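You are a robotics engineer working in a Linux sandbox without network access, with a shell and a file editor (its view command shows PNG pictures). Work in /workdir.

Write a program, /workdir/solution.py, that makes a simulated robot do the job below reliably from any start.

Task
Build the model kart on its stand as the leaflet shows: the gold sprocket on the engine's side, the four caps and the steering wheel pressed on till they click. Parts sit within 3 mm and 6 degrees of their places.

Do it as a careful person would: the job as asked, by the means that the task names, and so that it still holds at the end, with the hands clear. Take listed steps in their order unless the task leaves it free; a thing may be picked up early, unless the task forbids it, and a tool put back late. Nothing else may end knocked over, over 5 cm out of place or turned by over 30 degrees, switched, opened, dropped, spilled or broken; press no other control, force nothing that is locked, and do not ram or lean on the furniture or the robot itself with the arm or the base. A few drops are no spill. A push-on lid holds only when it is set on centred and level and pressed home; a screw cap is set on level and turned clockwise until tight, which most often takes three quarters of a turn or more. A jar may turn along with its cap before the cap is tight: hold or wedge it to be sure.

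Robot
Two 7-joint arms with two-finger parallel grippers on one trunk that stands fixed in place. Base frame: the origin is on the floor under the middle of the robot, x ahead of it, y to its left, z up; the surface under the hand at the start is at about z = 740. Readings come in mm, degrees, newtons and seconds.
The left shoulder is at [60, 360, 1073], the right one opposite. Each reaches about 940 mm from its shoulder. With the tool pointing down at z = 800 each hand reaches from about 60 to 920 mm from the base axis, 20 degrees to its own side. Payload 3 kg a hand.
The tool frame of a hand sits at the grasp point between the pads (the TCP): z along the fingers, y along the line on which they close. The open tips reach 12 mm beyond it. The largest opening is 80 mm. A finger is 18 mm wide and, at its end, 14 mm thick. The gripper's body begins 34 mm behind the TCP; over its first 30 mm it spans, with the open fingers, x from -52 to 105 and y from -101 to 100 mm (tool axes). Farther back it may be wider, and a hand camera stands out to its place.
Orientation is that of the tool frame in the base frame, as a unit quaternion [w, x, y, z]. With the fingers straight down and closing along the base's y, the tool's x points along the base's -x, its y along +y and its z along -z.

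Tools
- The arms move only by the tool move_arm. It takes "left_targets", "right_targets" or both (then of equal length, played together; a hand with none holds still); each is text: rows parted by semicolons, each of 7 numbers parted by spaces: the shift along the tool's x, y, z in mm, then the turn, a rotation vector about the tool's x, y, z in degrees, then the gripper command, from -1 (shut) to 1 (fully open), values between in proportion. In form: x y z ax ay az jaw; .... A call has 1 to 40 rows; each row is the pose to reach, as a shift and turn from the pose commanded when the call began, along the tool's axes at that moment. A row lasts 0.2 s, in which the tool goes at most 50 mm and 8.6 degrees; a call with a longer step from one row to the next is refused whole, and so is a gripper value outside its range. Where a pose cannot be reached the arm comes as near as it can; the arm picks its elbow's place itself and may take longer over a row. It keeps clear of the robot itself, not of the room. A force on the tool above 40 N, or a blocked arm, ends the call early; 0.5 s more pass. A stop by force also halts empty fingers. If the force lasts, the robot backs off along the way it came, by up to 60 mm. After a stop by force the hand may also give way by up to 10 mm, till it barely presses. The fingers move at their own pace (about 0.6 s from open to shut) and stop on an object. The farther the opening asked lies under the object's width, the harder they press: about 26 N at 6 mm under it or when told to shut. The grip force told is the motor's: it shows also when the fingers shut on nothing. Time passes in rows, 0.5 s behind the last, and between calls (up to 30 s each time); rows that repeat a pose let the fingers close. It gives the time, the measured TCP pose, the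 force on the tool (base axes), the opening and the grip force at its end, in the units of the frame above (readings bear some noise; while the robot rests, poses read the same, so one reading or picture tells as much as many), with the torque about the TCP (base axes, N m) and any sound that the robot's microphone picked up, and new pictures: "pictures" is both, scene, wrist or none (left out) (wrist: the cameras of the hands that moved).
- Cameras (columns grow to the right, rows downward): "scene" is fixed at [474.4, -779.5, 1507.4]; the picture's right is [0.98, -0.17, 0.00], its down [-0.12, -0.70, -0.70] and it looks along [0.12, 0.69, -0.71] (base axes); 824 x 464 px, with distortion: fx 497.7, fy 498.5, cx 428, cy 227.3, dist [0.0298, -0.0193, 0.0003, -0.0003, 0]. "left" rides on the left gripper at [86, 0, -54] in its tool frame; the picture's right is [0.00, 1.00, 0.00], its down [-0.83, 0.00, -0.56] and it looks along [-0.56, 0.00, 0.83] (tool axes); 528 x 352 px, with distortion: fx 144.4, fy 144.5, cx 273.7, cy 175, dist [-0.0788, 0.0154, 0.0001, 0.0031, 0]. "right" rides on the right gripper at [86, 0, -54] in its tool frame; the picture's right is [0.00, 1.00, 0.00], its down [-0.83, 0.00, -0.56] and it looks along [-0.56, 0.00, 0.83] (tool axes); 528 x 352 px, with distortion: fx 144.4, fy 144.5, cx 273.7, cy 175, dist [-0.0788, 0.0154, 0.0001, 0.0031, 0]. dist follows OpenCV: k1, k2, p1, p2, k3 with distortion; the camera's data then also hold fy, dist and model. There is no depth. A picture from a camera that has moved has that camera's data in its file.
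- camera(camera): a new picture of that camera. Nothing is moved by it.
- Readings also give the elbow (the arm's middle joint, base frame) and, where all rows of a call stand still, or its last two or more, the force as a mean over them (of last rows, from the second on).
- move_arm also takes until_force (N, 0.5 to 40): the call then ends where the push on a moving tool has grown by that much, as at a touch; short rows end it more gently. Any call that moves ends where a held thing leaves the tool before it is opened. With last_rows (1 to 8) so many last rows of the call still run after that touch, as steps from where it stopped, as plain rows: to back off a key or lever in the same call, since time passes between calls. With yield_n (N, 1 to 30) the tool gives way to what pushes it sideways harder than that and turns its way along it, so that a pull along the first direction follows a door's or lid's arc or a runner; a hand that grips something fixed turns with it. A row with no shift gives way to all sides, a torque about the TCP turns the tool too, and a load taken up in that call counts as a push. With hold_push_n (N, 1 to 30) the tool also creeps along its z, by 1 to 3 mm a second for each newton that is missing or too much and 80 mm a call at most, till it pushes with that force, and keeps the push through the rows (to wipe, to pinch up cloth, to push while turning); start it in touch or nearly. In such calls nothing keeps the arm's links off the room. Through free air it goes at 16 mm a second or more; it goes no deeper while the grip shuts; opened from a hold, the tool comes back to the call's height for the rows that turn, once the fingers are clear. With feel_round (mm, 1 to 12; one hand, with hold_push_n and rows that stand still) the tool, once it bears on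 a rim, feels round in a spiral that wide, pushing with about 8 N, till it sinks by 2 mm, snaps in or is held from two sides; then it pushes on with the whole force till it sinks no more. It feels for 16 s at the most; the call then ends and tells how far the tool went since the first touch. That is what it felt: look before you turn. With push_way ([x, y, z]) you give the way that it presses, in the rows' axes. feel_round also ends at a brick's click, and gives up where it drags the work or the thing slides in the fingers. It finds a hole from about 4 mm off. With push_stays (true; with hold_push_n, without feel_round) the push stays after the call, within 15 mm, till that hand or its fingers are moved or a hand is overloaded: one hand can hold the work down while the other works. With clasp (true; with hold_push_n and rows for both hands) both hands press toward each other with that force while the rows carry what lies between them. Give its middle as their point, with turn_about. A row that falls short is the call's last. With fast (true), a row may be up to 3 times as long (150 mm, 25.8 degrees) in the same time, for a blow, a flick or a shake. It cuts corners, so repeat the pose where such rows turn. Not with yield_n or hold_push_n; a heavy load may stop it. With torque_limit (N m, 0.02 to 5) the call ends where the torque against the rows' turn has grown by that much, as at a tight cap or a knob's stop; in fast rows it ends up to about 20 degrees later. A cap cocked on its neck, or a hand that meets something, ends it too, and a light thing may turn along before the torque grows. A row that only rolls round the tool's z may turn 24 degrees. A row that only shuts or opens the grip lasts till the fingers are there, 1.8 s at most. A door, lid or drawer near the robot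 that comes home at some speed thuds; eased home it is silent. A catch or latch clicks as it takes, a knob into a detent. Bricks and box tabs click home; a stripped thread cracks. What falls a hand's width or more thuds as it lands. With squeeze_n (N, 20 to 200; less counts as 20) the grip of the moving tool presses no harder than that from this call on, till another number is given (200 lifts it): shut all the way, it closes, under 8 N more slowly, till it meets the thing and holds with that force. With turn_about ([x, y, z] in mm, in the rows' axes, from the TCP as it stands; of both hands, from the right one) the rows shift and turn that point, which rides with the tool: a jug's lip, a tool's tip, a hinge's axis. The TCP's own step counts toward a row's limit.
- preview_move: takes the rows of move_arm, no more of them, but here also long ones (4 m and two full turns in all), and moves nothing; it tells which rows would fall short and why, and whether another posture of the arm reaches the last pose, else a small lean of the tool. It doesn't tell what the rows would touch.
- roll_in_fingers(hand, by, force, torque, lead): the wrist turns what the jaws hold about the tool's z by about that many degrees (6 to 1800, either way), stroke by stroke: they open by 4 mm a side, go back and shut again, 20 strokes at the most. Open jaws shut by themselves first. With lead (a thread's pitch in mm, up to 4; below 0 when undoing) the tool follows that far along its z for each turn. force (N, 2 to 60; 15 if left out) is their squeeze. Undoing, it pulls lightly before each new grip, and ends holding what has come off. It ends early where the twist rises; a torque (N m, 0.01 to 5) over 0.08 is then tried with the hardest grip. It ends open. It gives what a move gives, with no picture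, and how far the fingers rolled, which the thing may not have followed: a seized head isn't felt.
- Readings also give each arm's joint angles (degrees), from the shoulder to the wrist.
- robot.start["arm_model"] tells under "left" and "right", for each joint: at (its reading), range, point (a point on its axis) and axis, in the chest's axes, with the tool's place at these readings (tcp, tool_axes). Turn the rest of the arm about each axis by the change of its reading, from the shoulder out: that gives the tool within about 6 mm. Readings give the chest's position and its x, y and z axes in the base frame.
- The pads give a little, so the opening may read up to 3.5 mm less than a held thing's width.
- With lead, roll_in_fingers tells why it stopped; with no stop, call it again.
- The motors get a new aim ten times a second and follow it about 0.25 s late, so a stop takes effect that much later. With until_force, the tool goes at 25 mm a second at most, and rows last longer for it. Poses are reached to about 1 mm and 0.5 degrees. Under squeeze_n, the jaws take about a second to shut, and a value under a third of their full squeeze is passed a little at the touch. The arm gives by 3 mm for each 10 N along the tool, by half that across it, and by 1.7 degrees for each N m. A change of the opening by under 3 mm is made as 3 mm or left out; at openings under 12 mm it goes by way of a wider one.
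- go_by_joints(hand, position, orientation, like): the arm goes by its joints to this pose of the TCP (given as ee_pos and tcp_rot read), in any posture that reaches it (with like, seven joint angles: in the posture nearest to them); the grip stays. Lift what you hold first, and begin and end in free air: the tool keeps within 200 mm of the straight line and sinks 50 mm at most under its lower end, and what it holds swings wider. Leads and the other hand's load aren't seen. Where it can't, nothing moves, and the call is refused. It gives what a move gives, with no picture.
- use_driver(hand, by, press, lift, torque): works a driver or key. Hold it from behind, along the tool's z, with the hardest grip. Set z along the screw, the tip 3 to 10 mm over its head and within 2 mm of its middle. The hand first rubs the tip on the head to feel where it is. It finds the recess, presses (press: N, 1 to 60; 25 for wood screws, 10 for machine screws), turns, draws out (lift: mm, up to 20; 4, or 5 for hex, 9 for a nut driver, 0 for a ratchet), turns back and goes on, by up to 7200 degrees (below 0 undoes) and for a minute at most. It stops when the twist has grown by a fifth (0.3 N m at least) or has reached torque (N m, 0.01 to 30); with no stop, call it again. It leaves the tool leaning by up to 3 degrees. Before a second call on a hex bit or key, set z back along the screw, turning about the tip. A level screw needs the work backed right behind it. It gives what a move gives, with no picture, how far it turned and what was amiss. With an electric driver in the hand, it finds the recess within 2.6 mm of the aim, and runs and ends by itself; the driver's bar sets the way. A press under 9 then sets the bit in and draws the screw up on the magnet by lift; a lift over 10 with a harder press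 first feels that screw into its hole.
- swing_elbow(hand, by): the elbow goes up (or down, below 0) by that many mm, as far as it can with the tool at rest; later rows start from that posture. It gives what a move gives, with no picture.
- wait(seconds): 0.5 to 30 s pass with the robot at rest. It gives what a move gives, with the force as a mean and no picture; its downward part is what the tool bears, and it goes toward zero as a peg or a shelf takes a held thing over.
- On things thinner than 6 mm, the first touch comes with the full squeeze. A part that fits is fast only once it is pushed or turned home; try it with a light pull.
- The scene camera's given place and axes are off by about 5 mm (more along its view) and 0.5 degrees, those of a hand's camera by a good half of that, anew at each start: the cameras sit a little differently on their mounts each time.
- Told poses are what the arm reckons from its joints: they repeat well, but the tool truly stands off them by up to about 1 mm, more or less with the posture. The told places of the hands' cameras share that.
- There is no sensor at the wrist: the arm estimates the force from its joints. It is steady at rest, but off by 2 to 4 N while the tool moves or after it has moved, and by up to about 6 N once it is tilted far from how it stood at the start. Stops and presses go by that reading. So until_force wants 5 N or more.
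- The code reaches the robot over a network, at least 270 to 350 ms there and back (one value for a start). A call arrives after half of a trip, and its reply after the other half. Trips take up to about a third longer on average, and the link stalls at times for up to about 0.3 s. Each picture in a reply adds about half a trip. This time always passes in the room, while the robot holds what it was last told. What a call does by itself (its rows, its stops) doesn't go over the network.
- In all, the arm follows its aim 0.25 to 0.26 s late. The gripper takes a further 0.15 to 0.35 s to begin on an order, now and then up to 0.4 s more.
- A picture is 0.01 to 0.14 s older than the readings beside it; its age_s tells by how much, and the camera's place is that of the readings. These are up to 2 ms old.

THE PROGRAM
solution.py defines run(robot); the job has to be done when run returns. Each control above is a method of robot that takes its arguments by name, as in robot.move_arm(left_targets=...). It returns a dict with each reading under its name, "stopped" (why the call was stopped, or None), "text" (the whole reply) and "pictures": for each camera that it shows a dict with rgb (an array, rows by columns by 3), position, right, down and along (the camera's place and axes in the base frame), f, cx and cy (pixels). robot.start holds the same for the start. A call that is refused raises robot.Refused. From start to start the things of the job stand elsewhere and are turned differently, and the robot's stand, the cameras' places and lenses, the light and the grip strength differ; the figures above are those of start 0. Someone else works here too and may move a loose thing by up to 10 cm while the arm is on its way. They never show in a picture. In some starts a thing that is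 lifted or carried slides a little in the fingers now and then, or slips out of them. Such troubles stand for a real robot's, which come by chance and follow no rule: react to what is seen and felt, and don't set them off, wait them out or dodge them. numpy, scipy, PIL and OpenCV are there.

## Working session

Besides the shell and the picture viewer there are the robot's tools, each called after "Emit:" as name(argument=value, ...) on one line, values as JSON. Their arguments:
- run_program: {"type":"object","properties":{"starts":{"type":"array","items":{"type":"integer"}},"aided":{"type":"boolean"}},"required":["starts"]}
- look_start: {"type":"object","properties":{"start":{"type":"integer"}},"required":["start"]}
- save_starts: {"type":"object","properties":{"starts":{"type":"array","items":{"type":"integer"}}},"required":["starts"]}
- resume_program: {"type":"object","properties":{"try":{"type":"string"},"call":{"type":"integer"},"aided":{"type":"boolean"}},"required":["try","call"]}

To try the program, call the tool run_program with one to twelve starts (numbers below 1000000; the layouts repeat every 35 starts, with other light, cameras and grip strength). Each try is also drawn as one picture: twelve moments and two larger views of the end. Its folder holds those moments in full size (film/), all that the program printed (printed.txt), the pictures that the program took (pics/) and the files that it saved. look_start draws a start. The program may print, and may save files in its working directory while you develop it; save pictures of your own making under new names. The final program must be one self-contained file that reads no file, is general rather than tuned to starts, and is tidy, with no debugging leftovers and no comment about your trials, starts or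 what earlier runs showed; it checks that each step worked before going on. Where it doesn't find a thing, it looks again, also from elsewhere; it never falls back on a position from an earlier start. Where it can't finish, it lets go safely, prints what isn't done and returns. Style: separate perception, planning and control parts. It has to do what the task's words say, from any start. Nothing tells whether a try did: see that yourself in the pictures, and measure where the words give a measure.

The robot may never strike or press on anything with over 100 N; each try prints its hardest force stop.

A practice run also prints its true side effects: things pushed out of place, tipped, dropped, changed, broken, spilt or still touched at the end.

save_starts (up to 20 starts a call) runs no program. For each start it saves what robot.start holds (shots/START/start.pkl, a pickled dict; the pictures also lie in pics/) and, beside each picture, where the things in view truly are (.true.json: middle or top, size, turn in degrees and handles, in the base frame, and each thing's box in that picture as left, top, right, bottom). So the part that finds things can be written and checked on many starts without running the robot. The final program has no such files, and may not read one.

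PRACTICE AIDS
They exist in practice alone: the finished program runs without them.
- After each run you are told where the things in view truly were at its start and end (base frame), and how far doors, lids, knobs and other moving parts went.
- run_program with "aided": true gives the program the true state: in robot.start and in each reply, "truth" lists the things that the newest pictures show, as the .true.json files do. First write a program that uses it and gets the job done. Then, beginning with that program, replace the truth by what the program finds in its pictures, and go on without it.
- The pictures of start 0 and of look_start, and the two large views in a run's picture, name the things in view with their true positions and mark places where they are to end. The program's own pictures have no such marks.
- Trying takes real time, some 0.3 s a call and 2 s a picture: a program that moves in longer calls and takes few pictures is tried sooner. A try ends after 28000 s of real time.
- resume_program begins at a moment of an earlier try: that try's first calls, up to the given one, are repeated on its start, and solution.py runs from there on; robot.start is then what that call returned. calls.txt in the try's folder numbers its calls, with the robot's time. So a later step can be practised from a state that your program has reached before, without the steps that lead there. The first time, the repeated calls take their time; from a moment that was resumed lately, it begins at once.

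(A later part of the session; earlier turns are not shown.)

```bash
cd /workdir && cat src/45_search.py src/50_world.py
```

```text
# ======================================================================================
# Perception: finding parts by their paints
# ======================================================================================

def spread_directions(count):
    heights = 1 - (2 * np.arange(count) + 1) / count
    angles = np.arange(count) * np.pi * (3 - np.sqrt(5))
    return np.c_[np.sqrt(1 - heights ** 2) * np.cos(angles), np.sqrt(1 - heights ** 2) * np.sin(angles), heights]


def evenly(weights, count):
    """Rows picked in proportion to their weights, in an order in which each beginning is a fair share."""
    ticks = (np.arange(count) * 0.618034 + 0.3) % 1 * weights.sum()
    return np.minimum(np.searchsorted(np.cumsum(weights), ticks), len(weights) - 1)


def levelled(up):
    """The least turn that brings a direction upright."""
    axis = np.cross(up, UP)
    axis = unit(axis) if np.linalg.norm(axis) > 1e-6 else np.array([1.0, 0, 0])
    return turn(*(axis * np.degrees(np.arccos(np.clip(up[2], -1, 1)))))


def visible_skin(shape, eye, count):
    """Some of the skin points that an eye sees."""
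    facing = np.maximum(dot(shape.skin_normal, unit(eye - shape.skin)), 0) ** 1.5 * shape.skin_area
    rows = evenly(facing, count)
    depth = shape.cast(eye, unit(shape.skin[rows] - eye))[0]
    return rows[np.abs(depth - np.linalg.norm(shape.skin[rows] - eye, axis=1)) < 1.5]


def shading(shape, pose, views):
    """From -1 to 1: how well the faces that look upward are the lighter ones of their paint."""
    lights, ups = [np.zeros(1)], [np.zeros(1)]
    for view in views:
        rows = visible_skin(shape, carry(inverse(pose), view.eye), 160)
        pixels = view.project(carry(pose, shape.skin[rows]))
        rgb, paints = sample(view.image, pixels[None])[0], shape.skin_colour[rows]
        usable = view.camera.holds(pixels) & (VOTES[paints, tones_of(rgb)] > 0)
        for paint in np.unique(paints[usable]):
            chosen = usable & (paints == paint)
            light, up = features_of(rgb[chosen])[:, 0], shape.skin_normal[rows[chosen]] @ pose[2, :3]
            lights.append(light - light.mean())
            ups.append(up - up.mean())
    lights, ups = np.concatenate(lights), np.concatenate(ups)
    return lights @ ups / (np.linalg.norm(lights) * np.linalg.norm(ups) + 0.002 * len(ups))


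DIRECTIONS = spread_directions(150).astype(np.float32)
IS_INSIDE = np.arange(72) % 3 != 2


class Looks:
    """How a shape looks from all sides: spots on it with their paints, and spots just beside it."""

    def __init__(self, shape):
        self.shape = shape
        sides = [self._spots(direction) for direction in DIRECTIONS]
        self.spots = np.array([np.c_[spots, np.ones(len(spots))].T for spots, _ in sides], np.float32)
        self.paints = np.array([paints for _, paints in sides])
        self.rests = self._rests()
        self.anchors = [self._anchor(rest[2, :3]) for rest in self.rests]
        self.hull = np.vstack([shape.corners[::len(shape.corners) // 80 + 1], shape.skin[evenly(shape.skin_area, 80)]])

    def _spots(self, direction):
        shape = self.shape
        eye = shape.centre + direction * max(200, 2 * shape.radius)
        spots, paints = np.zeros((len(IS_INSIDE), 3)), np.zeros(len(IS_INSIDE), int)
        rows = visible_skin(shape, eye, 240)
        rarity = np.bincount(shape.skin_colour[rows])[shape.skin_colour[rows]] ** -0.4
        rows = rows[evenly(rarity * np.where(shape.skin_colour[rows] == STEEL, 0.6, 1), IS_INSIDE.sum())]
        spots[IS_INSIDE], paints[IS_INSIDE] = shape.skin[rows], shape.skin_colour[rows]
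        rows, points, outward = shape.contours(eye)
        picks = evenly(shape.edges[rows, 14], 160)
        beside = points[picks] + outward[picks] * (2.8 + 0.008 * shape.radius)
        free = np.isinf(shape.cast(eye, unit(beside - eye))[0])
        free &= np.isinf(shape.cast(eye, unit((beside + points[picks]) / 2 - eye))[0])
        chosen = evenly(free + 1e-9, (~IS_INSIDE).sum())
        spots[~IS_INSIDE] = beside[chosen]
        paints[~IS_INSIDE] = shape.colours[shape.edges[rows[picks[chosen]], 13].astype(int)]
        return spots, paints

    def _rests(self):
        """The poses in which the shape can lie on the plane z = 0, the upright one first."""
        shape = self.shape
        middle = np.average(shape.skin, axis=0, weights=shape.skin_area)
        faces = ConvexHull(shape.corners).equations
        heights = -(faces[:, :3] @ middle + faces[:, 3])
        feet = middle + heights[:, None] * faces[:, :3]
        steady = np.array([(faces[:, :3] @ foot + faces[:, 3]).max() < 0.03 for foot in feet])
        ups = [UP]
        for face in np.argsort(heights):
            if steady[face] and (np.array(ups) @ -faces[face, :3]).max() < np.cos(np.radians(24)):
                ups.append(-faces[face, :3])
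        return np.array([shift(z=-(shape.corners @ up).min()) @ levelled(up) for up in ups])

    def _anchor(self, up):
        """A point in the midst of a patch of one paint, as seen from above, and that paint."""
        shape = self.shape
        eye = shape.centre + 400 * up
        rows = visible_skin(shape, eye, 60)
        ring = spread_directions(40)[10:30] * [1, 1, 0] @ levelled(up)[:3, :3]
        around = shape.skin[rows, None] + np.vstack([2.5 * ring, 5 * ring])
        paints = shape.cast(eye, unit(around.reshape(-1, 3) - eye))[1].reshape(len(rows), -1)
        own = shape.skin_colour[rows]
        worth = (paints == own[:, None]).mean(1) * np.where(own == STEEL, 0.6, np.where(own > WHITE, 1.2, 1))
        best = np.argmax(worth - 0.001 * np.linalg.norm(shape.skin[rows] - shape.centre, axis=1))
        return shape.skin[rows[best]], own[best]


@functools.cache
def looks_of(kind):
    return Looks(kind.shape)


class Gallery:
    """Views in which parts are looked for; what is already accounted for gets blanked."""

    def __init__(self, views, known=()):
        self.views = views
        self.tones = np.array([view.flat_tones() for view in views])
        self.flats = np.array([view.flat for view in views], np.float32)
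        self.eyes = np.array([view.eye for view in views])
        self.unblanked = self.tones[:, ::4, ::4] != UNSEEN
        self.known = []
        for shape, pose in known:
            self.claim(shape, pose)

    def claim(self, shape, pose):
        self.known.append((shape, pose))
        for view, tones in zip(self.views, self.tones):
            view.blank(tones, shape, pose, 0.5)

    @staticmethod
    def _pixels(spots):
        depth = np.maximum(spots[..., 2, :], 1e-3)
        return (np.clip(spots[..., 1, :] / depth + 0.5, 0, FLAT_SIZE[1] - 1).astype(np.int32),
                np.clip(spots[..., 0, :] / depth + 0.5, 0, FLAT_SIZE[0] - 1).astype(np.int32))

    def nearest(self, points, count):
        """For each point, the numbers of the nearest views that show it."""
        rows, columns = self._pixels(self.flats @ np.c_[points, np.ones(len(points))].T.astype(np.float32))
        shown = self.unblanked[np.arange(len(self.views))[:, None], rows // 4, columns // 4]
        return np.argsort(cdist(points, self.eyes) + 1000 * ~shown.T, axis=1)[:, :count]

    def votes_at(self, points, numbers, paint):
        """The mean vote for a paint at each point, over the given views."""
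        spots = self.flats[numbers] @ np.c_[points, np.ones(len(points))].astype(np.float32)[:, None, :, None]
        tones = self.tones[(numbers[..., None], *self._pixels(spots))][..., 0]
        return VOTES[paint, tones].sum(1) / ((tones != UNSEEN).sum(1) + 0.5)

    def likeness(self, looks, poses, numbers, count=len(IS_INSIDE)):
        """From -1 to 1: how much each pose looks like what its views show."""
        signs = np.where(IS_INSIDE, 1.0, -1.1)[:count].astype(np.float32)
        out = np.empty(len(poses))
        for first in range(0, len(poses), 2000):
            some, views = poses[first:first + 2000].astype(np.float32), numbers[first:first + 2000]
            eyes = (self.eyes[views] - carry(some, looks.shape.centre)[:, None]).astype(np.float32)
            sides = np.argmax(eyes @ some[:, :3, :3] @ DIRECTIONS.T, axis=2)
            spots = self.flats[views] @ some[:, None] @ looks.spots[sides, :, :count]
            tones = self.tones[(views[..., None], *self._pixels(spots))]
            weights = 1 / np.linalg.norm(eyes, axis=2)
            votes = VOTES[looks.paints[sides, :count], tones]
            votes = np.where(signs < 0, np.maximum(votes + 0.8, 0) * (tones != UNSEEN), votes)
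            seen = (tones != UNSEEN) @ (signs > 0).astype(np.float32) / (signs > 0).sum()
            out[first:first + 2000] = ((votes @ signs * weights).sum(1) / (signs > 0).sum()
                                       / ((0.75 * seen + 0.25) * weights).sum(1))
        return out


def distinct(kind, poses, scores, count, apart, turned):
    """The best poses, leaving out those that lie near a better one."""
    centres, kept = carry(poses, kind.shape.centre), []
    free = np.argsort(-scores)[:40 * count]
    twins = kind.symmetries[::max(1, len(kind.symmetries) // 24), :3, :3]
    while len(free) and len(kept) < count:
        kept.append(free[0])
        traces = np.einsum("nij,mij->nm", poses[free, :3, :3], poses[free[0], :3, :3] @ twins).max(1)
        near = np.linalg.norm(centres[free] - centres[free[0]], axis=1) < apart
        free = free[~(near & (traces > 1 + 2 * np.cos(np.radians(turned))))]
    return poses[kept]


class Sighting:
    """Where a part was found, and how sure that is."""

    def __init__(self, kind, pose, score):
        self.kind, self.pose, self.score = kind, pose, score

    @property
    def body(self):
        return self.kind.shape, self.pose

    @property
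    def centre(self):
        return carry(self.pose, self.kind.shape.centre)


class Search:
    """Looks for one kind of part on the ground, within some distance of a point."""

    def __init__(self, gallery, ground, kind, upright=False):
        self.gallery, self.ground, self.kind, self.looks = gallery, ground, kind, looks_of(kind)
        self.rests = 1 if upright else len(self.looks.rests)
        self.random = np.random.default_rng(0)

    def best(self, cells, hints=()):
        """The best sighting over ground cells; hints are poses to be tried in any case."""
        poses = np.array([*self._seeds(cells), *hints])
        if len(poses) == 0:
            return None
        poses, scores = self._refined(poses)
        upright = (poses[:, None] @ self.kind.symmetries[:2])[..., 2, 2].max(1) > 0.9
        rivals = [*distinct(self.kind, poses[upright], scores[upright], 2, 5, 20),
                  *distinct(self.kind, poses[~upright], scores[~upright], 3, 5, 20)]
        return max(map(self.settled, rivals), key=lambda sighting: sighting.score)

    def _seeds(self, cells):
        gallery, looks, shape = self.gallery, self.looks, self.kind.shape
        numbers = gallery.nearest(cells + 15 * UP, 3)
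        yaws = turns_about(np.outer(np.linspace(0, 360, max(12, round(0.45 * shape.radius)), endpoint=False), UP))
        poses, views, ups = [], [], np.zeros((0, 3))
        for number, (rest, (anchor, paint)) in enumerate(zip(looks.rests[:self.rests], looks.anchors)):
            if len(ups) and (ups @ (rest @ self.kind.symmetries)[:, 2, :3].T).max() > 0.98:
                continue
            ups = np.vstack([ups, rest[2, :3]])
            rest = shift(z=self.kind.raised * (number == 0)) @ rest
            spot = carry(rest, anchor)
            votes = gallery.votes_at(cells + spot[2] * UP, numbers, paint)
            rows = np.argsort(-votes)[:1500]
            rows = rows[votes[rows] > -0.2]
            placed = np.tile(yaws @ shift(-spot[0], -spot[1]) @ rest, (len(rows), 1, 1, 1)).astype(np.float32)
            placed[..., :3, 3] += cells[rows, None]
            poses.append(placed.reshape(-1, 4, 4))
            views.append(np.repeat(numbers[rows], len(yaws), axis=0))
        poses, views = np.concatenate(poses), np.concatenate(views)
        rows = np.argsort(-gallery.likeness(looks, poses, views[:, :2], 18))[:3000]
        poses = poses[rows].astype(float)
        scores = gallery.likeness(looks, poses, views[rows]) + 0.1 * (poses[:, 2, 2] > 0.9)
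        return distinct(self.kind, poses, scores, 40, 8, 30)

    def _oddness(self, poses):
        """How much poses speak against themselves by sinking into the ground, floating or leaning."""
        gaps = self.ground.clearance(carry(poses, self.looks.hull)).min(1)
        leans = np.degrees(np.arccos(np.clip(poses[:, 2, :3] @ self.looks.rests[:, 2, :3].T, -1, 1)))
        leans = np.minimum(leans, 30) / 30 + 1.5 * (np.arange(leans.shape[1]) > 0)
        return 0.03 * np.maximum(-gaps - 1, 0) + 0.01 * np.clip(gaps - 1 - self.kind.raised, 0, 12) + 0.05 * leans.min(1)

    def _refined(self, poses):
        gallery, looks, shape = self.gallery, self.looks, self.kind.shape
        swing = min(14, 400 / shape.radius)
        for size, count in ((1, 40), (0.8, 40), (0.7, 30), (0.5, 20), (0.4, 20), (0.3, 14), (0.2, 14), (0.15, 14)):
            centres = carry(poses, shape.centre)
            steps = self.random.normal(size=(len(poses), 20, 6)) * size * (self.random.random((len(poses), 20, 6)) < 0.5)
            steps[:, 0] = 0
            turns = np.einsum("nij,nkj->nki", poses[:, :3, :3], steps[..., 3:] * self._swings())
            tried = turns_about(turns.reshape(-1, 3), np.repeat(centres, 20, axis=0), 3.5 * steps[..., :3].reshape(-1, 3))
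            tried = tried @ np.repeat(poses, 20, axis=0)
            scores = gallery.likeness(looks, tried, np.repeat(gallery.nearest(centres, 5), 20, axis=0))
            scores = (scores - self._oddness(tried)).reshape(-1, 20)
            order = np.argsort(-scores.max(1) - 0.1 * (poses[:, 2, 2] > 0.9))[:count]
            poses, scores = tried.reshape(-1, 20, 4, 4)[order, scores.argmax(1)[order]], scores.max(1)[order]
        return poses, scores

    def _swings(self):
        """How far to try turning about each of the shape's axes: less where its ends would swing wide."""
        half = (self.kind.shape.high - self.kind.shape.low) / 2
        return np.minimum(16, 330 / np.sqrt((half ** 2).sum() - half ** 2))

    def settled(self, pose):
        """Fits the edges, with the part resting flat on the ground if that does about as well as leaning."""
        gallery, shape = self.gallery, self.kind.shape
        numbers = gallery.nearest(carry(pose, shape.centre)[None], 5)
        views = [gallery.views[number] for number in numbers[0]]
        others = nearby(gallery.known, carry(pose, shape.centre), shape.radius + 80)
        fits = [Fit(shape, Prior(pose, (3, 3, 3, 8, 8, 8)), views, others)]
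        resting = self._resting(fits[0].pose)
        if resting is not None:
            fits.append(Fit(shape, Prior(resting, (3, 3, 0.4, 0.1, 0.1, 8)), views, others, (2, 1.5)))
        fit = fits[-1] if fits[-1].agreement > 0.9 * fits[0].agreement else fits[0]
        likeness = gallery.likeness(self.looks, fit.pose[None], numbers)[0]
        score = 0.7 * likeness + fit.agreement + 0.4 * shading(shape, fit.pose, views) - self._oddness(fit.pose[None])[0]
        return Sighting(self.kind, fit.pose, score)

    def _resting(self, pose):
        """The pose laid flat on its nearest side, if it lies nearly so and wholly on one level."""
        ups = self.looks.rests[:, 2, :3] @ pose[:3, :3].T
        up, centre = ups[np.argmax(ups[:, 2] + 0.01 * (np.arange(len(ups)) == 0))], carry(pose, self.kind.shape.centre)
        pose = shift(*centre) @ levelled(up) @ shift(*-centre) @ pose
        corners = carry(pose, self.kind.shape.corners)
        gap = (corners[:, 2] - self.ground.height(corners)).min()
        if up[2] < np.cos(np.radians(12)):
            return None
        return shift(z=-gap) @ pose if abs(gap) < 3 else pose


def nearby(bodies, point, distance):
    return [(shape, pose) for shape, pose in bodies
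            if np.linalg.norm(carry(pose, shape.centre) - point) < distance + shape.radius]


def ground_cells(ground, middle, half, step=4.0):
    """Points on the ground within a rectangle."""
    axes = [np.arange(centre - reach, centre + reach, step) for centre, reach in zip(middle, half)]
    cells = np.stack(np.meshgrid(*axes, 0.0), axis=-1).reshape(-1, 3)
    cells[:, 2] = ground.height(cells)
    return cells


# ======================================================================================
# Perception: what lies where
# ======================================================================================

SURE_SCORE = 0.7


def find_leaflet(gallery, ground):
    """The pose of the leaflet behind the board, or None."""
    face = [(0.51 * z, y, z) for z in (8, 25, 45) for y in np.linspace(-203, 203, 9)]
    beside = [(-8, y, 0) for y in np.linspace(-200, 200, 9)] + [(0.51 * z, y, z) for z in (8, 25, 45) for y in (-220, 220)]
    signs = np.r_[np.ones(len(face)) / len(face), -np.ones(len(beside)) / len(beside)]
    best = np.array([*ground.pose[:2, 3] + [BOARD_HALF[1] + 70, 0], 0.0])
    for reach, counts in (((70, 360, 12), (15, 37, 7)), ((10, 20, 4), (9, 9, 9))):
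        tried = best + list(itertools.product(*map(np.linspace, -np.array(reach), reach, counts)))
        poses = turns_about(np.outer(tried[:, 2], UP), shifts=np.c_[tried[:, :2], np.full(len(tried), ground.table)])
        points = carry(poses, face + beside).reshape(-1, 3)
        scores = gallery.votes_at(points, gallery.nearest(points, 3), PAPER).reshape(len(poses), -1) @ signs
        best = tried[np.argmax(scores)]
    return poses[np.argmax(scores)] if scores.max() > 0.3 else None


class World:
    """The chassis, the things round it, and the parts that are still loose or already fitted."""

    def __init__(self):
        self.cameras = {}
        self.chassis = self.ground = self.leaflet = None
        self.loose, self.fitted = [], []

    def bodies(self, without=None):
        fixed = [(CHASSIS.shape, self.chassis), (HOLDERS, self.ground.pose)]
        fixed += [(LEAFLET.shape, self.leaflet)] if self.leaflet is not None else []
        return (fixed + [(kind.shape, self.chassis @ place) for kind, place in self.fitted]
                + [part.body for part in self.loose if part is not without])

    def gallery(self, views, without=None):
        return Gallery(views, [body for body in self.bodies(without) if body[0] is not HOLDERS])

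    def set_up(self, shots, middle):
        """Calibrates the cameras and finds the chassis and the leaflet; gives the views, or None."""
        views = {}
        for hand, taken in shots.items():
            self.cameras[hand] = camera = Camera([picture for picture, _ in taken])
            views[hand] = [View(camera, picture, opening) for picture, opening in taken]
            calibrate(views[hand])
        every = [view for group in views.values() for view in group]
        level = Ground(shift(*middle + DECK_OVER_MAT * UP))
        cells = ground_cells(level, middle[:2], (150, 150), 6)
        found = Search(Gallery(every), level, CHASSIS, upright=True).best(cells)
        if found is None or found.score < SURE_SCORE:
            return None
        for group in views.values():
            calibrate(group, found.pose)
        near = sorted(every, key=lambda view: np.linalg.norm(view.eye - found.centre))[:10]
        self.chassis = Fit(CHASSIS.shape, Prior(found.pose, (2, 2, 2, 1, 1, 1)), near, reaches=(2, 1.5), most=400).pose
        self.ground = Ground(self.chassis)
        self.leaflet = find_leaflet(Gallery(every), self.ground)
        return every

    def missing(self, kind):
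        return (len(kind.places) - sum(fitted is kind for fitted, _ in self.fitted)
                - sum(part.kind is kind for part in self.loose))

    def take_stock(self, views):
        """Looks all over the table for the parts that are not accounted for."""
        gallery = self.gallery(views)
        cells = ground_cells(self.ground, self.ground.pose[:2, 3], (330, 640))
        for kind in SEARCH_ORDER:
            for _ in range(self.missing(kind)):
                found = Search(gallery, self.ground, kind).best(cells)
                if found is not None and found.score > SURE_SCORE:
                    self.loose.append(found)
                    gallery.claim(*found.body)
```

```bash
cd /workdir && cat src/60_reach.py src/62_terrain.py src/64_grips.py src/80_arms.py; cat dev_survey.py; cat rep.py
```

```text
# ======================================================================================
# Planning: what an arm can reach
# ======================================================================================

HANDS = ("left", "right")
SIDE = {"left": 1, "right": -1}
DOWN = turn(y=180)
STRAIGHT_ELBOW = 30


class Kinematics:
    """The joints of one arm."""

    def __init__(self, start, hand):
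        model = start["arm_model"][hand]
        chest = frame(start["chest position"], np.transpose(start["chest axes"]))
        self.at = np.array(model["at"])
        self.low, self.high = np.transpose(model["range"])
        self.points = carry(chest, model["point"])
        self.axes = unit(model["axis"]) @ chest[:3, :3].T
        self.tool = chest @ frame(model["tcp"], Rotation.from_matrix(np.transpose(model["tool_axes"])).as_matrix())
        self.shoulder = self.points[0]

    def forward(self, joints):
        """Tool poses for rows of joint angles, and their change with each joint (per degree)."""
        poses = np.tile(np.eye(4), (len(joints), 1, 1))
        axes, points = [], []
        for k in range(7):
            axes.append(poses[:, :3, :3] @ self.axes[k])
            points.append(poses[:, :3, :3] @ self.points[k] + poses[:, :3, 3])
            poses = poses @ turns_about(np.outer(joints[:, k] - self.at[k], self.axes[k]), self.points[k])
        poses = poses @ self.tool
        axes, levers = np.stack(axes, axis=2), poses[:, :3, 3, None] - np.stack(points, axis=2)
        return poses, np.concatenate([np.radians(np.cross(axes, levers, axis=1)), axes], axis=1)

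    def solve(self, goals):
        """Joint angles with the elbow up for tool poses, and how awkward each is (infinite: out of reach)."""
        goals = np.asarray(goals)
        wrists = goals[:, :3, 3] - 200 * goals[:, :3, 2] - self.shoulder
        joints = np.tile([0.0, 20, 0, 110, 0, 50, -45], (len(goals), 1))
        joints[:, 0] = np.degrees(np.arctan2(wrists[:, 1], wrists[:, 0])) * self.axes[0, 2]
        poses, slopes = self.forward(joints)
        spin = np.transpose(poses[:, :3, :3], (0, 2, 1)) @ goals[:, :3, :3]
        twist = np.arctan2(spin[:, 1, 0] - spin[:, 0, 1], spin[:, 0, 0] + spin[:, 1, 1])
        joints[:, 6] += np.degrees(twist) * np.sign(dot(slopes[:, 3:, 6], poses[:, :3, 2]))
        scale, stiff = np.array([1, 1, 1, 5, 5, 5.0]), np.array([1, 1, 0.15, 1, 1, 1, 1])
        for _ in range(24):
            joints = np.clip(joints, self.low + 5, self.high - 5)
            poses, slopes = self.forward(joints)
            miss = np.c_[goals[:, :3, 3] - poses[:, :3, 3], rotvec(goals @ inverse(poses))]
            slopes = slopes * scale[:, None] * stiff
            across = np.transpose(slopes, (0, 2, 1))
            step = (across @ np.linalg.solve(slopes @ across + 0.3 * np.eye(6), (miss * scale)[..., None]))[..., 0]
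            joints = joints + step * stiff / np.maximum(1, np.abs(step).max(1, keepdims=True) / 20)
        slack = np.minimum(joints - self.low, self.high - joints)
        slack[:, 3] = np.minimum(slack[:, 3], 1.2 * (joints[:, 3] - STRAIGHT_ELBOW))
        awkward = (np.maximum(0, 1 - slack / 35) ** 2).sum(1) + (joints[:, 2] / 60) ** 2
        reached = (np.linalg.norm(miss * scale, axis=1) < 2) & (slack.min(1) > 3)
        return joints, np.where(reached, awkward, np.inf)


# ======================================================================================
# Planning: keeping clear of things
# The hand comes down and leaves straight up, so a map of heights tells all that matters.
# ======================================================================================

def tops(shape, pose, cells):
    """The height of a body's upper side over (x, y) cells; minus infinity beside it."""
    centre = carry(pose, shape.centre)
    eye = centre + 20000 * UP
    rays = unit(np.c_[cells, np.full(len(cells), centre[2])] - eye)
    return eye[2] + shape.cast(carry(inverse(pose), eye), rays @ pose[:3, :3])[0] * rays[:, 2]


def thinned(points, spacing):
    return points[np.unique(np.floor(points / spacing).astype(int), axis=0, return_index=True)[1]]


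def probes_of(shape, spacing):
    """Points that stand for a shape in checks of clearance."""
    return thinned(np.vstack([shape.corners, shape.edges[:, :3], shape.skin]), spacing)


FINGER_PROBES = probes_of(FINGER, 4.0)
WRIST_PROBES = np.vstack([spread_directions(40) * 62 - [0, 0, z] for z in (170, 220)])
PALM_PROBES = np.vstack([probes_of(PALM, 5.0)[probes_of(PALM, 5.0)[:, 2] > -50], probes_of(PALM, 12.0), WRIST_PROBES])


def finger_probes(openings):
    """For each opening, points on both fingers in the tool's axes."""
    one = FINGER_PROBES + np.multiply.outer(openings, [0, 0.5, 0])[..., None, :]
    return np.concatenate([one, one * [-1, -1, 1]], axis=-2)


def hand_probes(opening):
    return np.vstack([finger_probes(np.array(opening)), PALM_PROBES])


class Terrain:
    """The heights of the ground and of bodies round a point, swollen by a row of margins."""

    def __init__(self, ground, bodies, middle, half=(170, 170), step=1.0, margins=(0, 1, 2, 3, 4, 6, 9)):
        self.corner, self.step, self.margins = np.array(middle[:2]) - half, step, np.array(margins)
        axes = [np.arange(low, low + 2 * reach, step) for low, reach in zip(self.corner, half)]
        cells = np.stack(np.meshgrid(*axes, indexing="ij"), axis=-1)
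        heights = ground.height(cells).astype(np.float32)
        for shape, pose in bodies:
            corners = (carry(pose, shape.corners)[:, :2] - self.corner) / step
            window = tuple(slice(max(0, int(low)), max(0, int(high) + 2)) for low, high in zip(corners.min(0), corners.max(0)))
            if heights[window].size:
                own = tops(shape, pose, cells[window].reshape(-1, 2)).reshape(heights[window].shape)
                heights[window] = np.maximum(heights[window], own)
        discs = [cv2.getStructuringElement(cv2.MORPH_ELLIPSE, (2 * round(margin / step) + 1,) * 2) for margin in margins]
        self.layers = np.array([cv2.dilate(heights, disc) + 0.6 + 0.3 * margin for disc, margin in zip(discs, margins)],
                               np.float32)

    def _cells(self, points):
        size = self.layers.shape[1:]
        rows, columns = (np.clip((points[..., k] - self.corner[k]) / self.step + 0.5, 0, size[k] - 1).astype(np.int32)
                         for k in (0, 1))
        return rows * size[1] + columns

    def heights(self, points, layer=0):
        return self.layers[layer].ravel()[self._cells(points)]

    def lift(self, points):
        """How far points have to rise to keep the widest margin."""
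        return (self.heights(points, -1) - points[..., 2]).max()

    def margin(self, poses, probes):
        """For each pose the widest margin that its probes keep; -1 where they touch something."""
        widest = np.full(len(poses), -1.0)
        for first in range(0, len(poses), 300):
            rows = np.arange(first, min(first + 300, len(poses)))
            points = carry(poses[rows], probes if probes.ndim == 2 else probes[rows])
            cells, levels = self._cells(points), points[..., 2]
            for margin, layer in zip(self.margins, self.layers):
                clear = (layer.ravel()[cells] < levels).all(1)
                rows, cells, levels = rows[clear], cells[clear], levels[clear]
                widest[rows] = margin
        return widest


# ======================================================================================
# Planning: grips
# ======================================================================================

PAD_MIDDLE, WIDEST_GRIP, FULL_OPENING = 3.4, 74.0, 80.0
JAW_FRAMES = {"x": turn(y=90), "y": turn(x=90), "z": np.eye(4)}


class Grips:
    """The ways to take a kind of part: tool poses in its frame, with their widths and costs.

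    A square grip has both pads flat on the part; the others only serve to turn a part over.
    """

    def __init__(self, kind):
        self.kind = kind
        size = kind.shape.high - kind.shape.low
        found = []
        for axis, spots in kind.holds.items():
            found.append(self._across(JAW_FRAMES[axis], spots, True))
            if spots is None and size.max() > FULL_OPENING:
                long_way = np.eye(3)[np.argmax(size)]
                found += [self._across(JAW_FRAMES[axis] @ turn(*angle * long_way), None, False) for angle in (-22, 22)]
        tools, self.widths, self.costs, self.square = (np.concatenate(column * 2) for column in zip(*found))
        tools[len(tools) // 2:] = tools[len(tools) // 2:] @ turn(z=180)
        self.tools = tools

    def _across(self, laid, spots, square):
        """Grips that close along the z axis when the part is laid so."""
        shape = self.kind.shape
        corners = carry(laid, shape.corners)[:, :2]
        low, high = np.floor(corners.min(0)) - 22, corners.max(0) + 22
        cells = np.stack(np.meshgrid(*map(np.arange, low, high), indexing="ij"), axis=-1)
        faces = [tops(shape, flip @ laid, cells.reshape(-1, 2) * [1, flip[1, 1]]).reshape(cells.shape[:2]).clip(-999)
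                 for flip in (np.eye(4), turn(x=180).round())]
        if spots is None:
            steps = np.maximum(2.5, np.ptp(corners, axis=0) / 22) * (1 if square else 1.5)
            ticks = [np.arange(-count, count + 1) * step for step, count in zip(steps, (np.ptp(corners, axis=0) / 2 + 4) // steps)]
            middles = np.array(list(itertools.product(*ticks))) + carry(laid, shape.centre * (np.abs(shape.centre) > 0.5))[:2]
        else:
            middles = carry(laid, spots)[:, :2]
        ticks = np.arange(-10, 11, 2.0)
        pad = np.array(list(itertools.product(ticks, ticks)))
        ring = np.abs(pad).max(1)
        natural = laid[:3, :3] @ turn(y=self.kind.lean)[:3, 2]
        first = np.degrees(np.arctan2(natural[1], natural[0])) if square else 0
        found = []
        for angle in first + np.arange(0, 360, 7.5 if square else 22.5):
            spun = turn(z=angle)
            rows, columns = np.rint(middles[:, None] + pad @ spun[:2, :2].T - low).astype(int).transpose(2, 0, 1)
            under = np.array([face[rows, columns] for face in faces])
            inner, reached, outer = (under[..., ring <= size].max(2) for size in (6, 8, 10))
            touch = (under > reached[..., None] - 0.7) & (ring <= 8)
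            contacts = touch @ pad / touch.sum(2, keepdims=True)
            widths, area = reached.sum(0), 4.0 * (touch.all(0).sum(1) if square else touch.sum(2).min(0))
            good = ((widths > 4) & (widths < WIDEST_GRIP) & (area >= 20) & ((reached - inner).max(0) < 0.7)
                    & ((outer - reached).max(0) < 1.2) & (np.linalg.norm(contacts[0] - contacts[1], axis=1) < 0.45 * widths))
            tools = np.tile(spun @ frame(axes=[[0, 0, -1], [-1, 0, 0], [0, 1, 0]]) @ shift(z=-PAD_MIDDLE), (good.sum(), 1, 1))
            tools[:, :3, 3] += np.c_[middles, (reached[0] - reached[1]) / 2][good]
            lever = np.linalg.norm(middles - carry(laid, shape.centre)[:2], axis=1)
            costs = 1.5 * np.maximum(0, 1 - area / 160) + 0.012 * lever + (0 if square else 1.5)
            found.append((inverse(laid) @ tools, widths[good], costs[good], np.full(good.sum(), square)))
        return [np.concatenate(column) for column in zip(*found)]


@functools.cache
def grips_of(kind):
    return Grips(kind)


class Stations:
    """Tool poses at which grips can take or leave a part that lies at a given pose."""

    def __init__(self, kind, pose, terrain, numbers, spare=(14, 8, 22, 5, 34), most=700):
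        grips = grips_of(kind)
        twins = kind.nearest_twin(pose, np.eye(4)) @ kind.symmetries[::max(1, len(kind.symmetries) // 24)]
        twin, grip = np.nonzero((twins[:, 2, :3] @ grips.tools[numbers, :3, 2].T < -0.55)
                                & (np.abs(twins[:, 2, :3] @ grips.tools[numbers, :3, 1].T) < 0.52))
        grip = numbers[grip]
        tools = twins[twin] @ grips.tools[grip]
        costs = 0.8 * (np.degrees(np.arccos(-tools[:, 2, 2].clip(-1, 1))) / 40) ** 2 + 3 * tools[:, 2, 1] ** 2
        rows = np.flatnonzero(terrain.margin(tools, PALM_PROBES[::12]) >= 0)
        best, openings = np.full(len(tools), -1.0), np.zeros(len(tools))
        for extra in spare:
            rows = rows[best[rows] < 4]
            tried = np.clip(grips.widths[grip[rows]] + extra, 13, FULL_OPENING)
            margins = terrain.margin(tools[rows], finger_probes(tried)[:, ::3])
            better = margins > best[rows]
            best[rows[better]], openings[rows[better]] = margins[better], tried[better]
        rows = np.argsort(costs + grips.costs[grip] + crowding(best))[:min(most, (best > 0).sum())]
        margins = np.minimum(terrain.margin(tools[rows], finger_probes(openings[rows])),
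                             terrain.margin(tools[rows], PALM_PROBES) - 1)
        rows, margins = rows[margins > 0], margins[margins > 0]
        self.grips, self.tools, self.openings = grip[rows], tools[rows], openings[rows]
        self.margins, self.costs = margins, costs[rows] + crowding(margins)


def crowding(margins):
    return np.where(margins > 0, 4 / np.clip(margins, 0.5, 6) ** 1.5, np.inf)


# ======================================================================================
# Control: the arms
# ======================================================================================

class Arms:
    """Moves the hands and keeps the newest readings."""

    def __init__(self, robot):
        self.robot, self.reply = robot, robot.start
        self.kinematics = {hand: Kinematics(robot.start, hand) for hand in HANDS}
        self.jaw = {hand: 1.0 for hand in HANDS}

    def pose(self, hand):
        w, x, y, z = self.reply[hand + "_tcp_rot"]
        return frame(self.reply[hand + "_ee_pos"], Rotation.from_quat([x, y, z, w]).as_matrix())

    def opening(self, hand):
        return self.reply[hand + "_grip_width"]

    def joints(self, hand):
        return np.array(self.reply[hand + "_joint angles"])

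    def force(self, hand):
        return np.array(self.reply[hand + "_wrist_force"])

    def play(self, hand, poses, **options):
        """Runs rows that lead through the poses; tells whether nothing stopped them."""
        for first in range(0, len(poses), 40):
            steps = inverse(self.pose(hand)) @ np.array(poses[first:first + 40])
            rows = np.c_[steps[:, :3, 3], rotvec(steps), np.full(len(steps), self.jaw[hand])]
            text = "; ".join(" ".join(f"{value:.3f}" for value in row) for row in rows)
            self.reply = self.robot.move_arm(**{hand + "_targets": text}, **options)
            if self.reply["stopped"]:
                return False
        return True

    def glide(self, hand, *goals, step=42.0, swing=7.5, **options):
        """Goes in straight lines through the goals."""
        poses = [self.pose(hand)]
        for goal in goals:
            distance, angle = gap_between(poses[-1], goal)
            count = max(1, int(np.ceil(max(distance / step, angle / swing))))
            poses += [blend(poses[-1], goal, (k + 1) / count) for k in range(count)]
        return self.play(hand, poses[1:], **options)

    def travel(self, hand, goal):
        """Goes through free air to the goal, with the wrist turning the way that its joint allows."""
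        kinematics = self.kinematics[hand]
        joints = kinematics.solve([goal])[0][0]
        halfway = kinematics.forward((joints + self.joints(hand))[None] / 2)[0][0]
        halfway[:3, 3] = (goal[:3, 3] + self.pose(hand)[:3, 3]) / 2
        wide = abs(joints[6] - self.joints(hand)[6]) > 100
        self.glide(hand, *([halfway] if wide else []), goal)
        if not self.is_at(hand, goal) or abs(self.joints(hand)[2] - joints[2]) > 35:
            x, y, z, w = Rotation.from_matrix(goal[:3, :3]).as_quat()
            print("by joints", self.joints(hand), joints.round(), self.reply["stopped"])
            try:
                self.reply = self.robot.go_by_joints(hand=hand, position=goal[:3, 3].tolist(),
                                                     orientation=[w, x, y, z], like=joints.tolist())
            except self.robot.Refused:
                return False
        return self.is_at(hand, goal)

    def is_at(self, hand, goal):
        distance, angle = gap_between(self.pose(hand), goal)
        return distance < 3 and angle < 2


import sys, pickle, time
sys.path.insert(0,'/workdir')
from kart import *
from devlib import proj
def mat(d):
    X,Y=np.meshgrid(np.arange(100,1200,10.),np.arange(-900,900,10.),indexing='ij'); P=np.c_[X.ravel(),Y.ravel(),np.full(X.size,750)]; G=np.zeros(X.size,bool)
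    for k,c in d['pictures'].items():
        uv=proj(c,P); im=cv2.GaussianBlur(c['rgb'],(0,0),1).astype(float); Q=(P-c['position'])@np.array(c['along'])/np.linalg.norm(P-c['position'],axis=1)
        ok=(Q>.45)&(uv[:,0]>0)&(uv[:,1]>0)&(uv[:,0]<im.shape[1]-1)&(uv[:,1]<im.shape[0]-1); p=im[uv[ok,1].astype(int),uv[ok,0].astype(int)]
        G[ok]|=(p[:,1]>1.2*p[:,0])&(p[:,1]>1.1*p[:,2])&(p[:,1]>55)
    lab,n=ndimage.label(ndimage.binary_opening(ndimage.binary_closing(G.reshape(X.shape),iterations=2),iterations=2)); m=lab==np.argmax(np.bincount(lab.ravel())[1:])+1
    return (X[m].min()+X[m].max())/2,(Y[m].min()+Y[m].max())/2
def park(h): return shift(430,500*SIDE[h],1050)@DOWN
def run(robot):
    A=Arms(robot); mx,my=mat(robot.start); shots=[]; truth=[robot.start['truth']]; t0=time.time(); log=open('log.txt','w'); so=sys.stdout; sys.stdout=log
    for h in HANDS: A.travel(h,park(h))
    scene=dict(robot.camera(camera='scene')['pictures']['scene'])
    for h in HANDS:
        sg=SIDE[h]; ys=[y for y in my+np.linspace(-450,450,8) if y*sg>0]
        for i,x in enumerate(mx+np.array([-135,10,155])):
            for y in (ys if i%2==0 else ys[::-1]):
                C=[];cost=[]
                for yaw in (0,-45*sg,-90*sg,90*sg,45*sg):
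                    for back in (0,40,80,120,160):
                        for tilt in (0,15):
                            R=turn(z=yaw)@turn(y=-tilt)@DOWN; cam=np.array([x,y,940])-turn(z=yaw)[:3,0]*back
                            C.append(shift(*(cam-R[:3,:3]@CAMERA_IN_TOOL[:3,3]))@R); cost.append(abs(yaw)/90+abs(back-40)/60+tilt/20)
                cost=np.array(cost)+2*A.kinematics[h].solve(C)[1]; k=np.argmin(cost)
                if np.isinf(cost[k]): print('none',x,y); continue
                A.travel(h,C[k]); o=robot.camera(camera=h); c=dict(o['pictures'][h]); c['cam']=h; c['width']=A.opening(h); c['tag']='s'; c['tcp']=A.pose(h)
                c['rgb']=cv2.imencode('.png',c['rgb'])[1]; shots.append(c); truth.append(o['truth'])
        A.travel(h,park(h))
    pickle.dump(dict(shots=shots,truth=truth,mat=(mx,my),scene=scene,start=dict(robot.start)),open('survey.pkl','wb')); sys.stdout=so; log.close()
"""rep(path, old, new): exact unique replace"""
def rep(path,old,new,n=1):
    p='/workdir/src/'+path if '/' not in path else path; s=open(p).read(); assert s.count(old)>=1,('missing',old); assert n==0 or s.count(old)==n,('count',s.count(old),old); open(p,'w').write(s.replace(old,new))
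import ast
def meth(path,cls,new):
    """replace or add methods of a class; new is indented by 4"""
    import textwrap
    p='/workdir/src/'+path; src=textwrap.dedent(new).strip('\n'); NL=src.split('\n')
    for f in ast.parse(src).body:
        s=open(p).read(); L=s.split('\n'); C=[c for c in ast.parse(s).body if getattr(c,'name','')==cls][0]
        st=min([f.lineno]+[d.lineno for d in f.decorator_list]); t=[('    '+l if l else l) for l in NL[st-1:f.end_lineno]]
        o=[g for g in C.body if getattr(g,'name',0)==f.name]
        if o: o=o[0]; L[min([o.lineno]+[d.lineno for d in o.decorator_list])-1:o.end_lineno]=t
        else: L[C.end_lineno:C.end_lineno]=['']+t
        open(p,'w').write('\n'.join(L))
def drop(path,name,cls=None):
    p='/workdir/src/'+path; s=open(p).read(); L=s.split('\n'); B=ast.parse(s).body
    if cls: B=[c for c in B if getattr(c,'name','')==cls][0].body
    o=[g for g in B if getattr(g,'name',0)==name][0]; del L[min([o.lineno]+[d.lineno for d in o.decorator_list])-(2 if cls else 3):o.end_lineno]; open(p,'w').write('\n'.join(L))
def fn(path,new):
    from setfn import setfn; setfn('/workdir/src/'+path,new.strip('\n'))
```

```bash
cd /workdir && cat sv.py; cat ptest.py; cat setfn.py; ls v | head -100 | tr '\n' ' '
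```

```text
import pickle,glob
from kart import *
from devlib import sheet
def loadsv(s):
    d=pickle.load(open(sorted(glob.glob('/workdir/runs/*_start%d/survey.pkl'%s))[-1],'rb'))
    for c in d['shots']: c['rgb']=cv2.imdecode(c['rgb'],1)
    return d
import time
from devlib import virt
TN={'rear axle':'kart rear axle','front wheel':'kart front wheel','seat':'kart seat','radiator':'kart radiator','engine':'kart engine','fuel tank':'kart fuel tank','silencer':'kart silencer','rear bumper':'kart rear bumper','steering wheel':'kart steering wheel'}
def cdict(v):
    R=v.pose[:3,:3]; c=v.camera; return dict(rgb=np.clip(v.image,0,255).astype(np.uint8),position=v.eye,right=R[:,0],down=R[:,1],along=R[:,2],f=c.focal[0],fy=c.focal[1],cx=c.middle[0],cy=c.middle[1],dist=c.dist)
def overlay(v,bodies,target,half,px=200,others=(),text=''):
    im,pr=virt(cdict(v),target,half,px,1.3,.75)
    for i,(sh,W) in enumerate(bodies):
        o=Outline(v,sh,W,[b for j,b in enumerate(bodies) if j!=i]+list(others)+v.fingers,1500)
        if len(o.own_points):
            for u in pr(carry(W,o.own_points)):
                x,y=int(round(u[0])),int(round(u[1]))
                if 0<=x<px-1 and 0<=y<px-1: im[y,x]=(0,255,255) if i%2==0 else (255,0,255)
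    cv2.putText(im,text,(2,12),0,.42,(255,255,255)); return im
def truths(d):
    T={}
    for tr in d['truth']:
        for t in tr: T[t['name'],round(t['centre'][0]),round(t['centre'][1])]=t
    return list(T.values())
def versus(p,T):
    c=[t for t in T if t['name']==TN.get(p.kind.name,p.kind.name)]
    if not c: return None
    t=min(c,key=lambda t:np.linalg.norm(t['centre']-p.centre)); tw=p.pose@p.kind.symmetries[:2]
    dy=min(abs((np.degrees(np.arctan2(q[1,0],q[0,0]))-t['yaw']+180)%360-180) for q in tw) if p.kind is not KINGPIN_CAP and t['tilt']<50 else 0
    return np.linalg.norm(t['centre']-p.centre),dy,(min(abs(tilt_of(q)-t['tilt']) for q in tw) if p.kind is not AXLE else 0),t
def setup(s):
    d=loadsv(s); W=World(); V=W.set_up({h:[(c,c['width']) for c in d['shots'] if c['cam']==h] for h in HANDS},np.array([*d['mat'],750.])); return d,W,V
KIND={k.name:k for k in BUILD_ORDER}
def quick(s):
    d=loadsv(s); r=pickle.load(open('/workdir/v/r%d.pkl'%s,'rb')); W=World(); V=[]
    for h in HANDS:
        P=[c for c in d['shots'] if c['cam']==h]; W.cameras[h]=cam=Camera(P); cam.offset=r['off'][h]; V+=[View(cam,c,c['width']) for c in P]
    W.chassis=r['chassis']; W.ground=Ground(W.chassis); W.leaflet=r['leaflet']; return d,W,V,r
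from sv import *
import sys,os
bad=[]
for s in map(int,sys.argv[2:]):
    t=time.time(); d,W,V=quick(s)[:3] if os.path.exists('v/r%d.pkl'%s) else setup(s); t1=time.time(); W.take_stock(V); T=truths(d); G=Gallery(V); msg=[]
    for p in W.loose:
        r=versus(p,T); twin=len(p.kind.places)>1 or p.kind is STEERING_WHEEL
        if (r is None or r[0]>25) and twin: wrong=tilt_of(p.kind.nearest_twin(p.pose,np.eye(4)))>5; e='?'
        else: wrong=r[0]>4.5 or r[1]>8 or r[2]>8; e=np.round(r[:3]).astype(int).tolist()
        if wrong or p.score<1.0:
            msg.append('%s %.2f t%.0f %s'%(p.kind.name,p.score,tilt_of(p.pose),e if wrong else 'ok'))
            if wrong:
                for n in G.nearest(p.centre[None],2)[0]: bad.append(overlay(V[n],[p.body],p.centre,p.kind.shape.radius*1.2+4,170,text='%d %s'%(s,p.kind.name[-8:])))
    print(s,'%.0fs'%(time.time()-t1),'missing',[k.name for k in BUILD_ORDER if W.missing(k)],'; '.join(msg),flush=True)
    pickle.dump(dict(chassis=W.chassis,leaflet=W.leaflet,loose=[(p.kind.name,p.pose) for p in W.loose],off={h:c.offset for h,c in W.cameras.items()}),open('v/w%d.pkl'%s,'wb'))
pickle.dump(bad,open('/tmp/bad%s.pkl'%sys.argv[1],'wb'))
"""usage: python setfn.py file < new function source(s): replaces top-level defs/classes of the same name"""
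import sys,ast
def setfn(path,new):
    s=open(path).read(); NL=new.split('\n')
    for f in ast.parse(new).body:
        st=min([f.lineno]+[d.lineno for d in f.decorator_list]); t=NL[st-1:f.end_lineno]; L=s.split('\n')
        old=[g for g in ast.parse(s).body if getattr(g,'name',0)==f.name]
        if old: o=old[0]; L[min([o.lineno]+[d.lineno for d in o.decorator_list])-1:o.end_lineno]=t; s='\n'.join(L)
        else: s=s.rstrip('\n')+'\n\n\n'+'\n'.join(t)+'\n\n\n'; print('added',f.name)
    open(path,'w').write(s)
if __name__=='__main__': setfn(sys.argv[1],sys.stdin.read())
a.png ch_front.png ch_mid.png ch_rear.png leaf.png m0.png m1.png m2.png m3.png m4.png m5.png p1.png p2.png p3.png r35.pkl r36.pkl r37.pkl r38.pkl r39.pkl r40.pkl r41.pkl r42.pkl r43.pkl r44.pkl r45.pkl r46.pkl s35.png s36.png s37.png s38.png s39.png s40.png w35.pkl w36.pkl w37.pkl w38.pkl w39.pkl w40.pkl w41.pkl w42.pkl w43.pkl w44.pkl w45.pkl w46.pkl 
```

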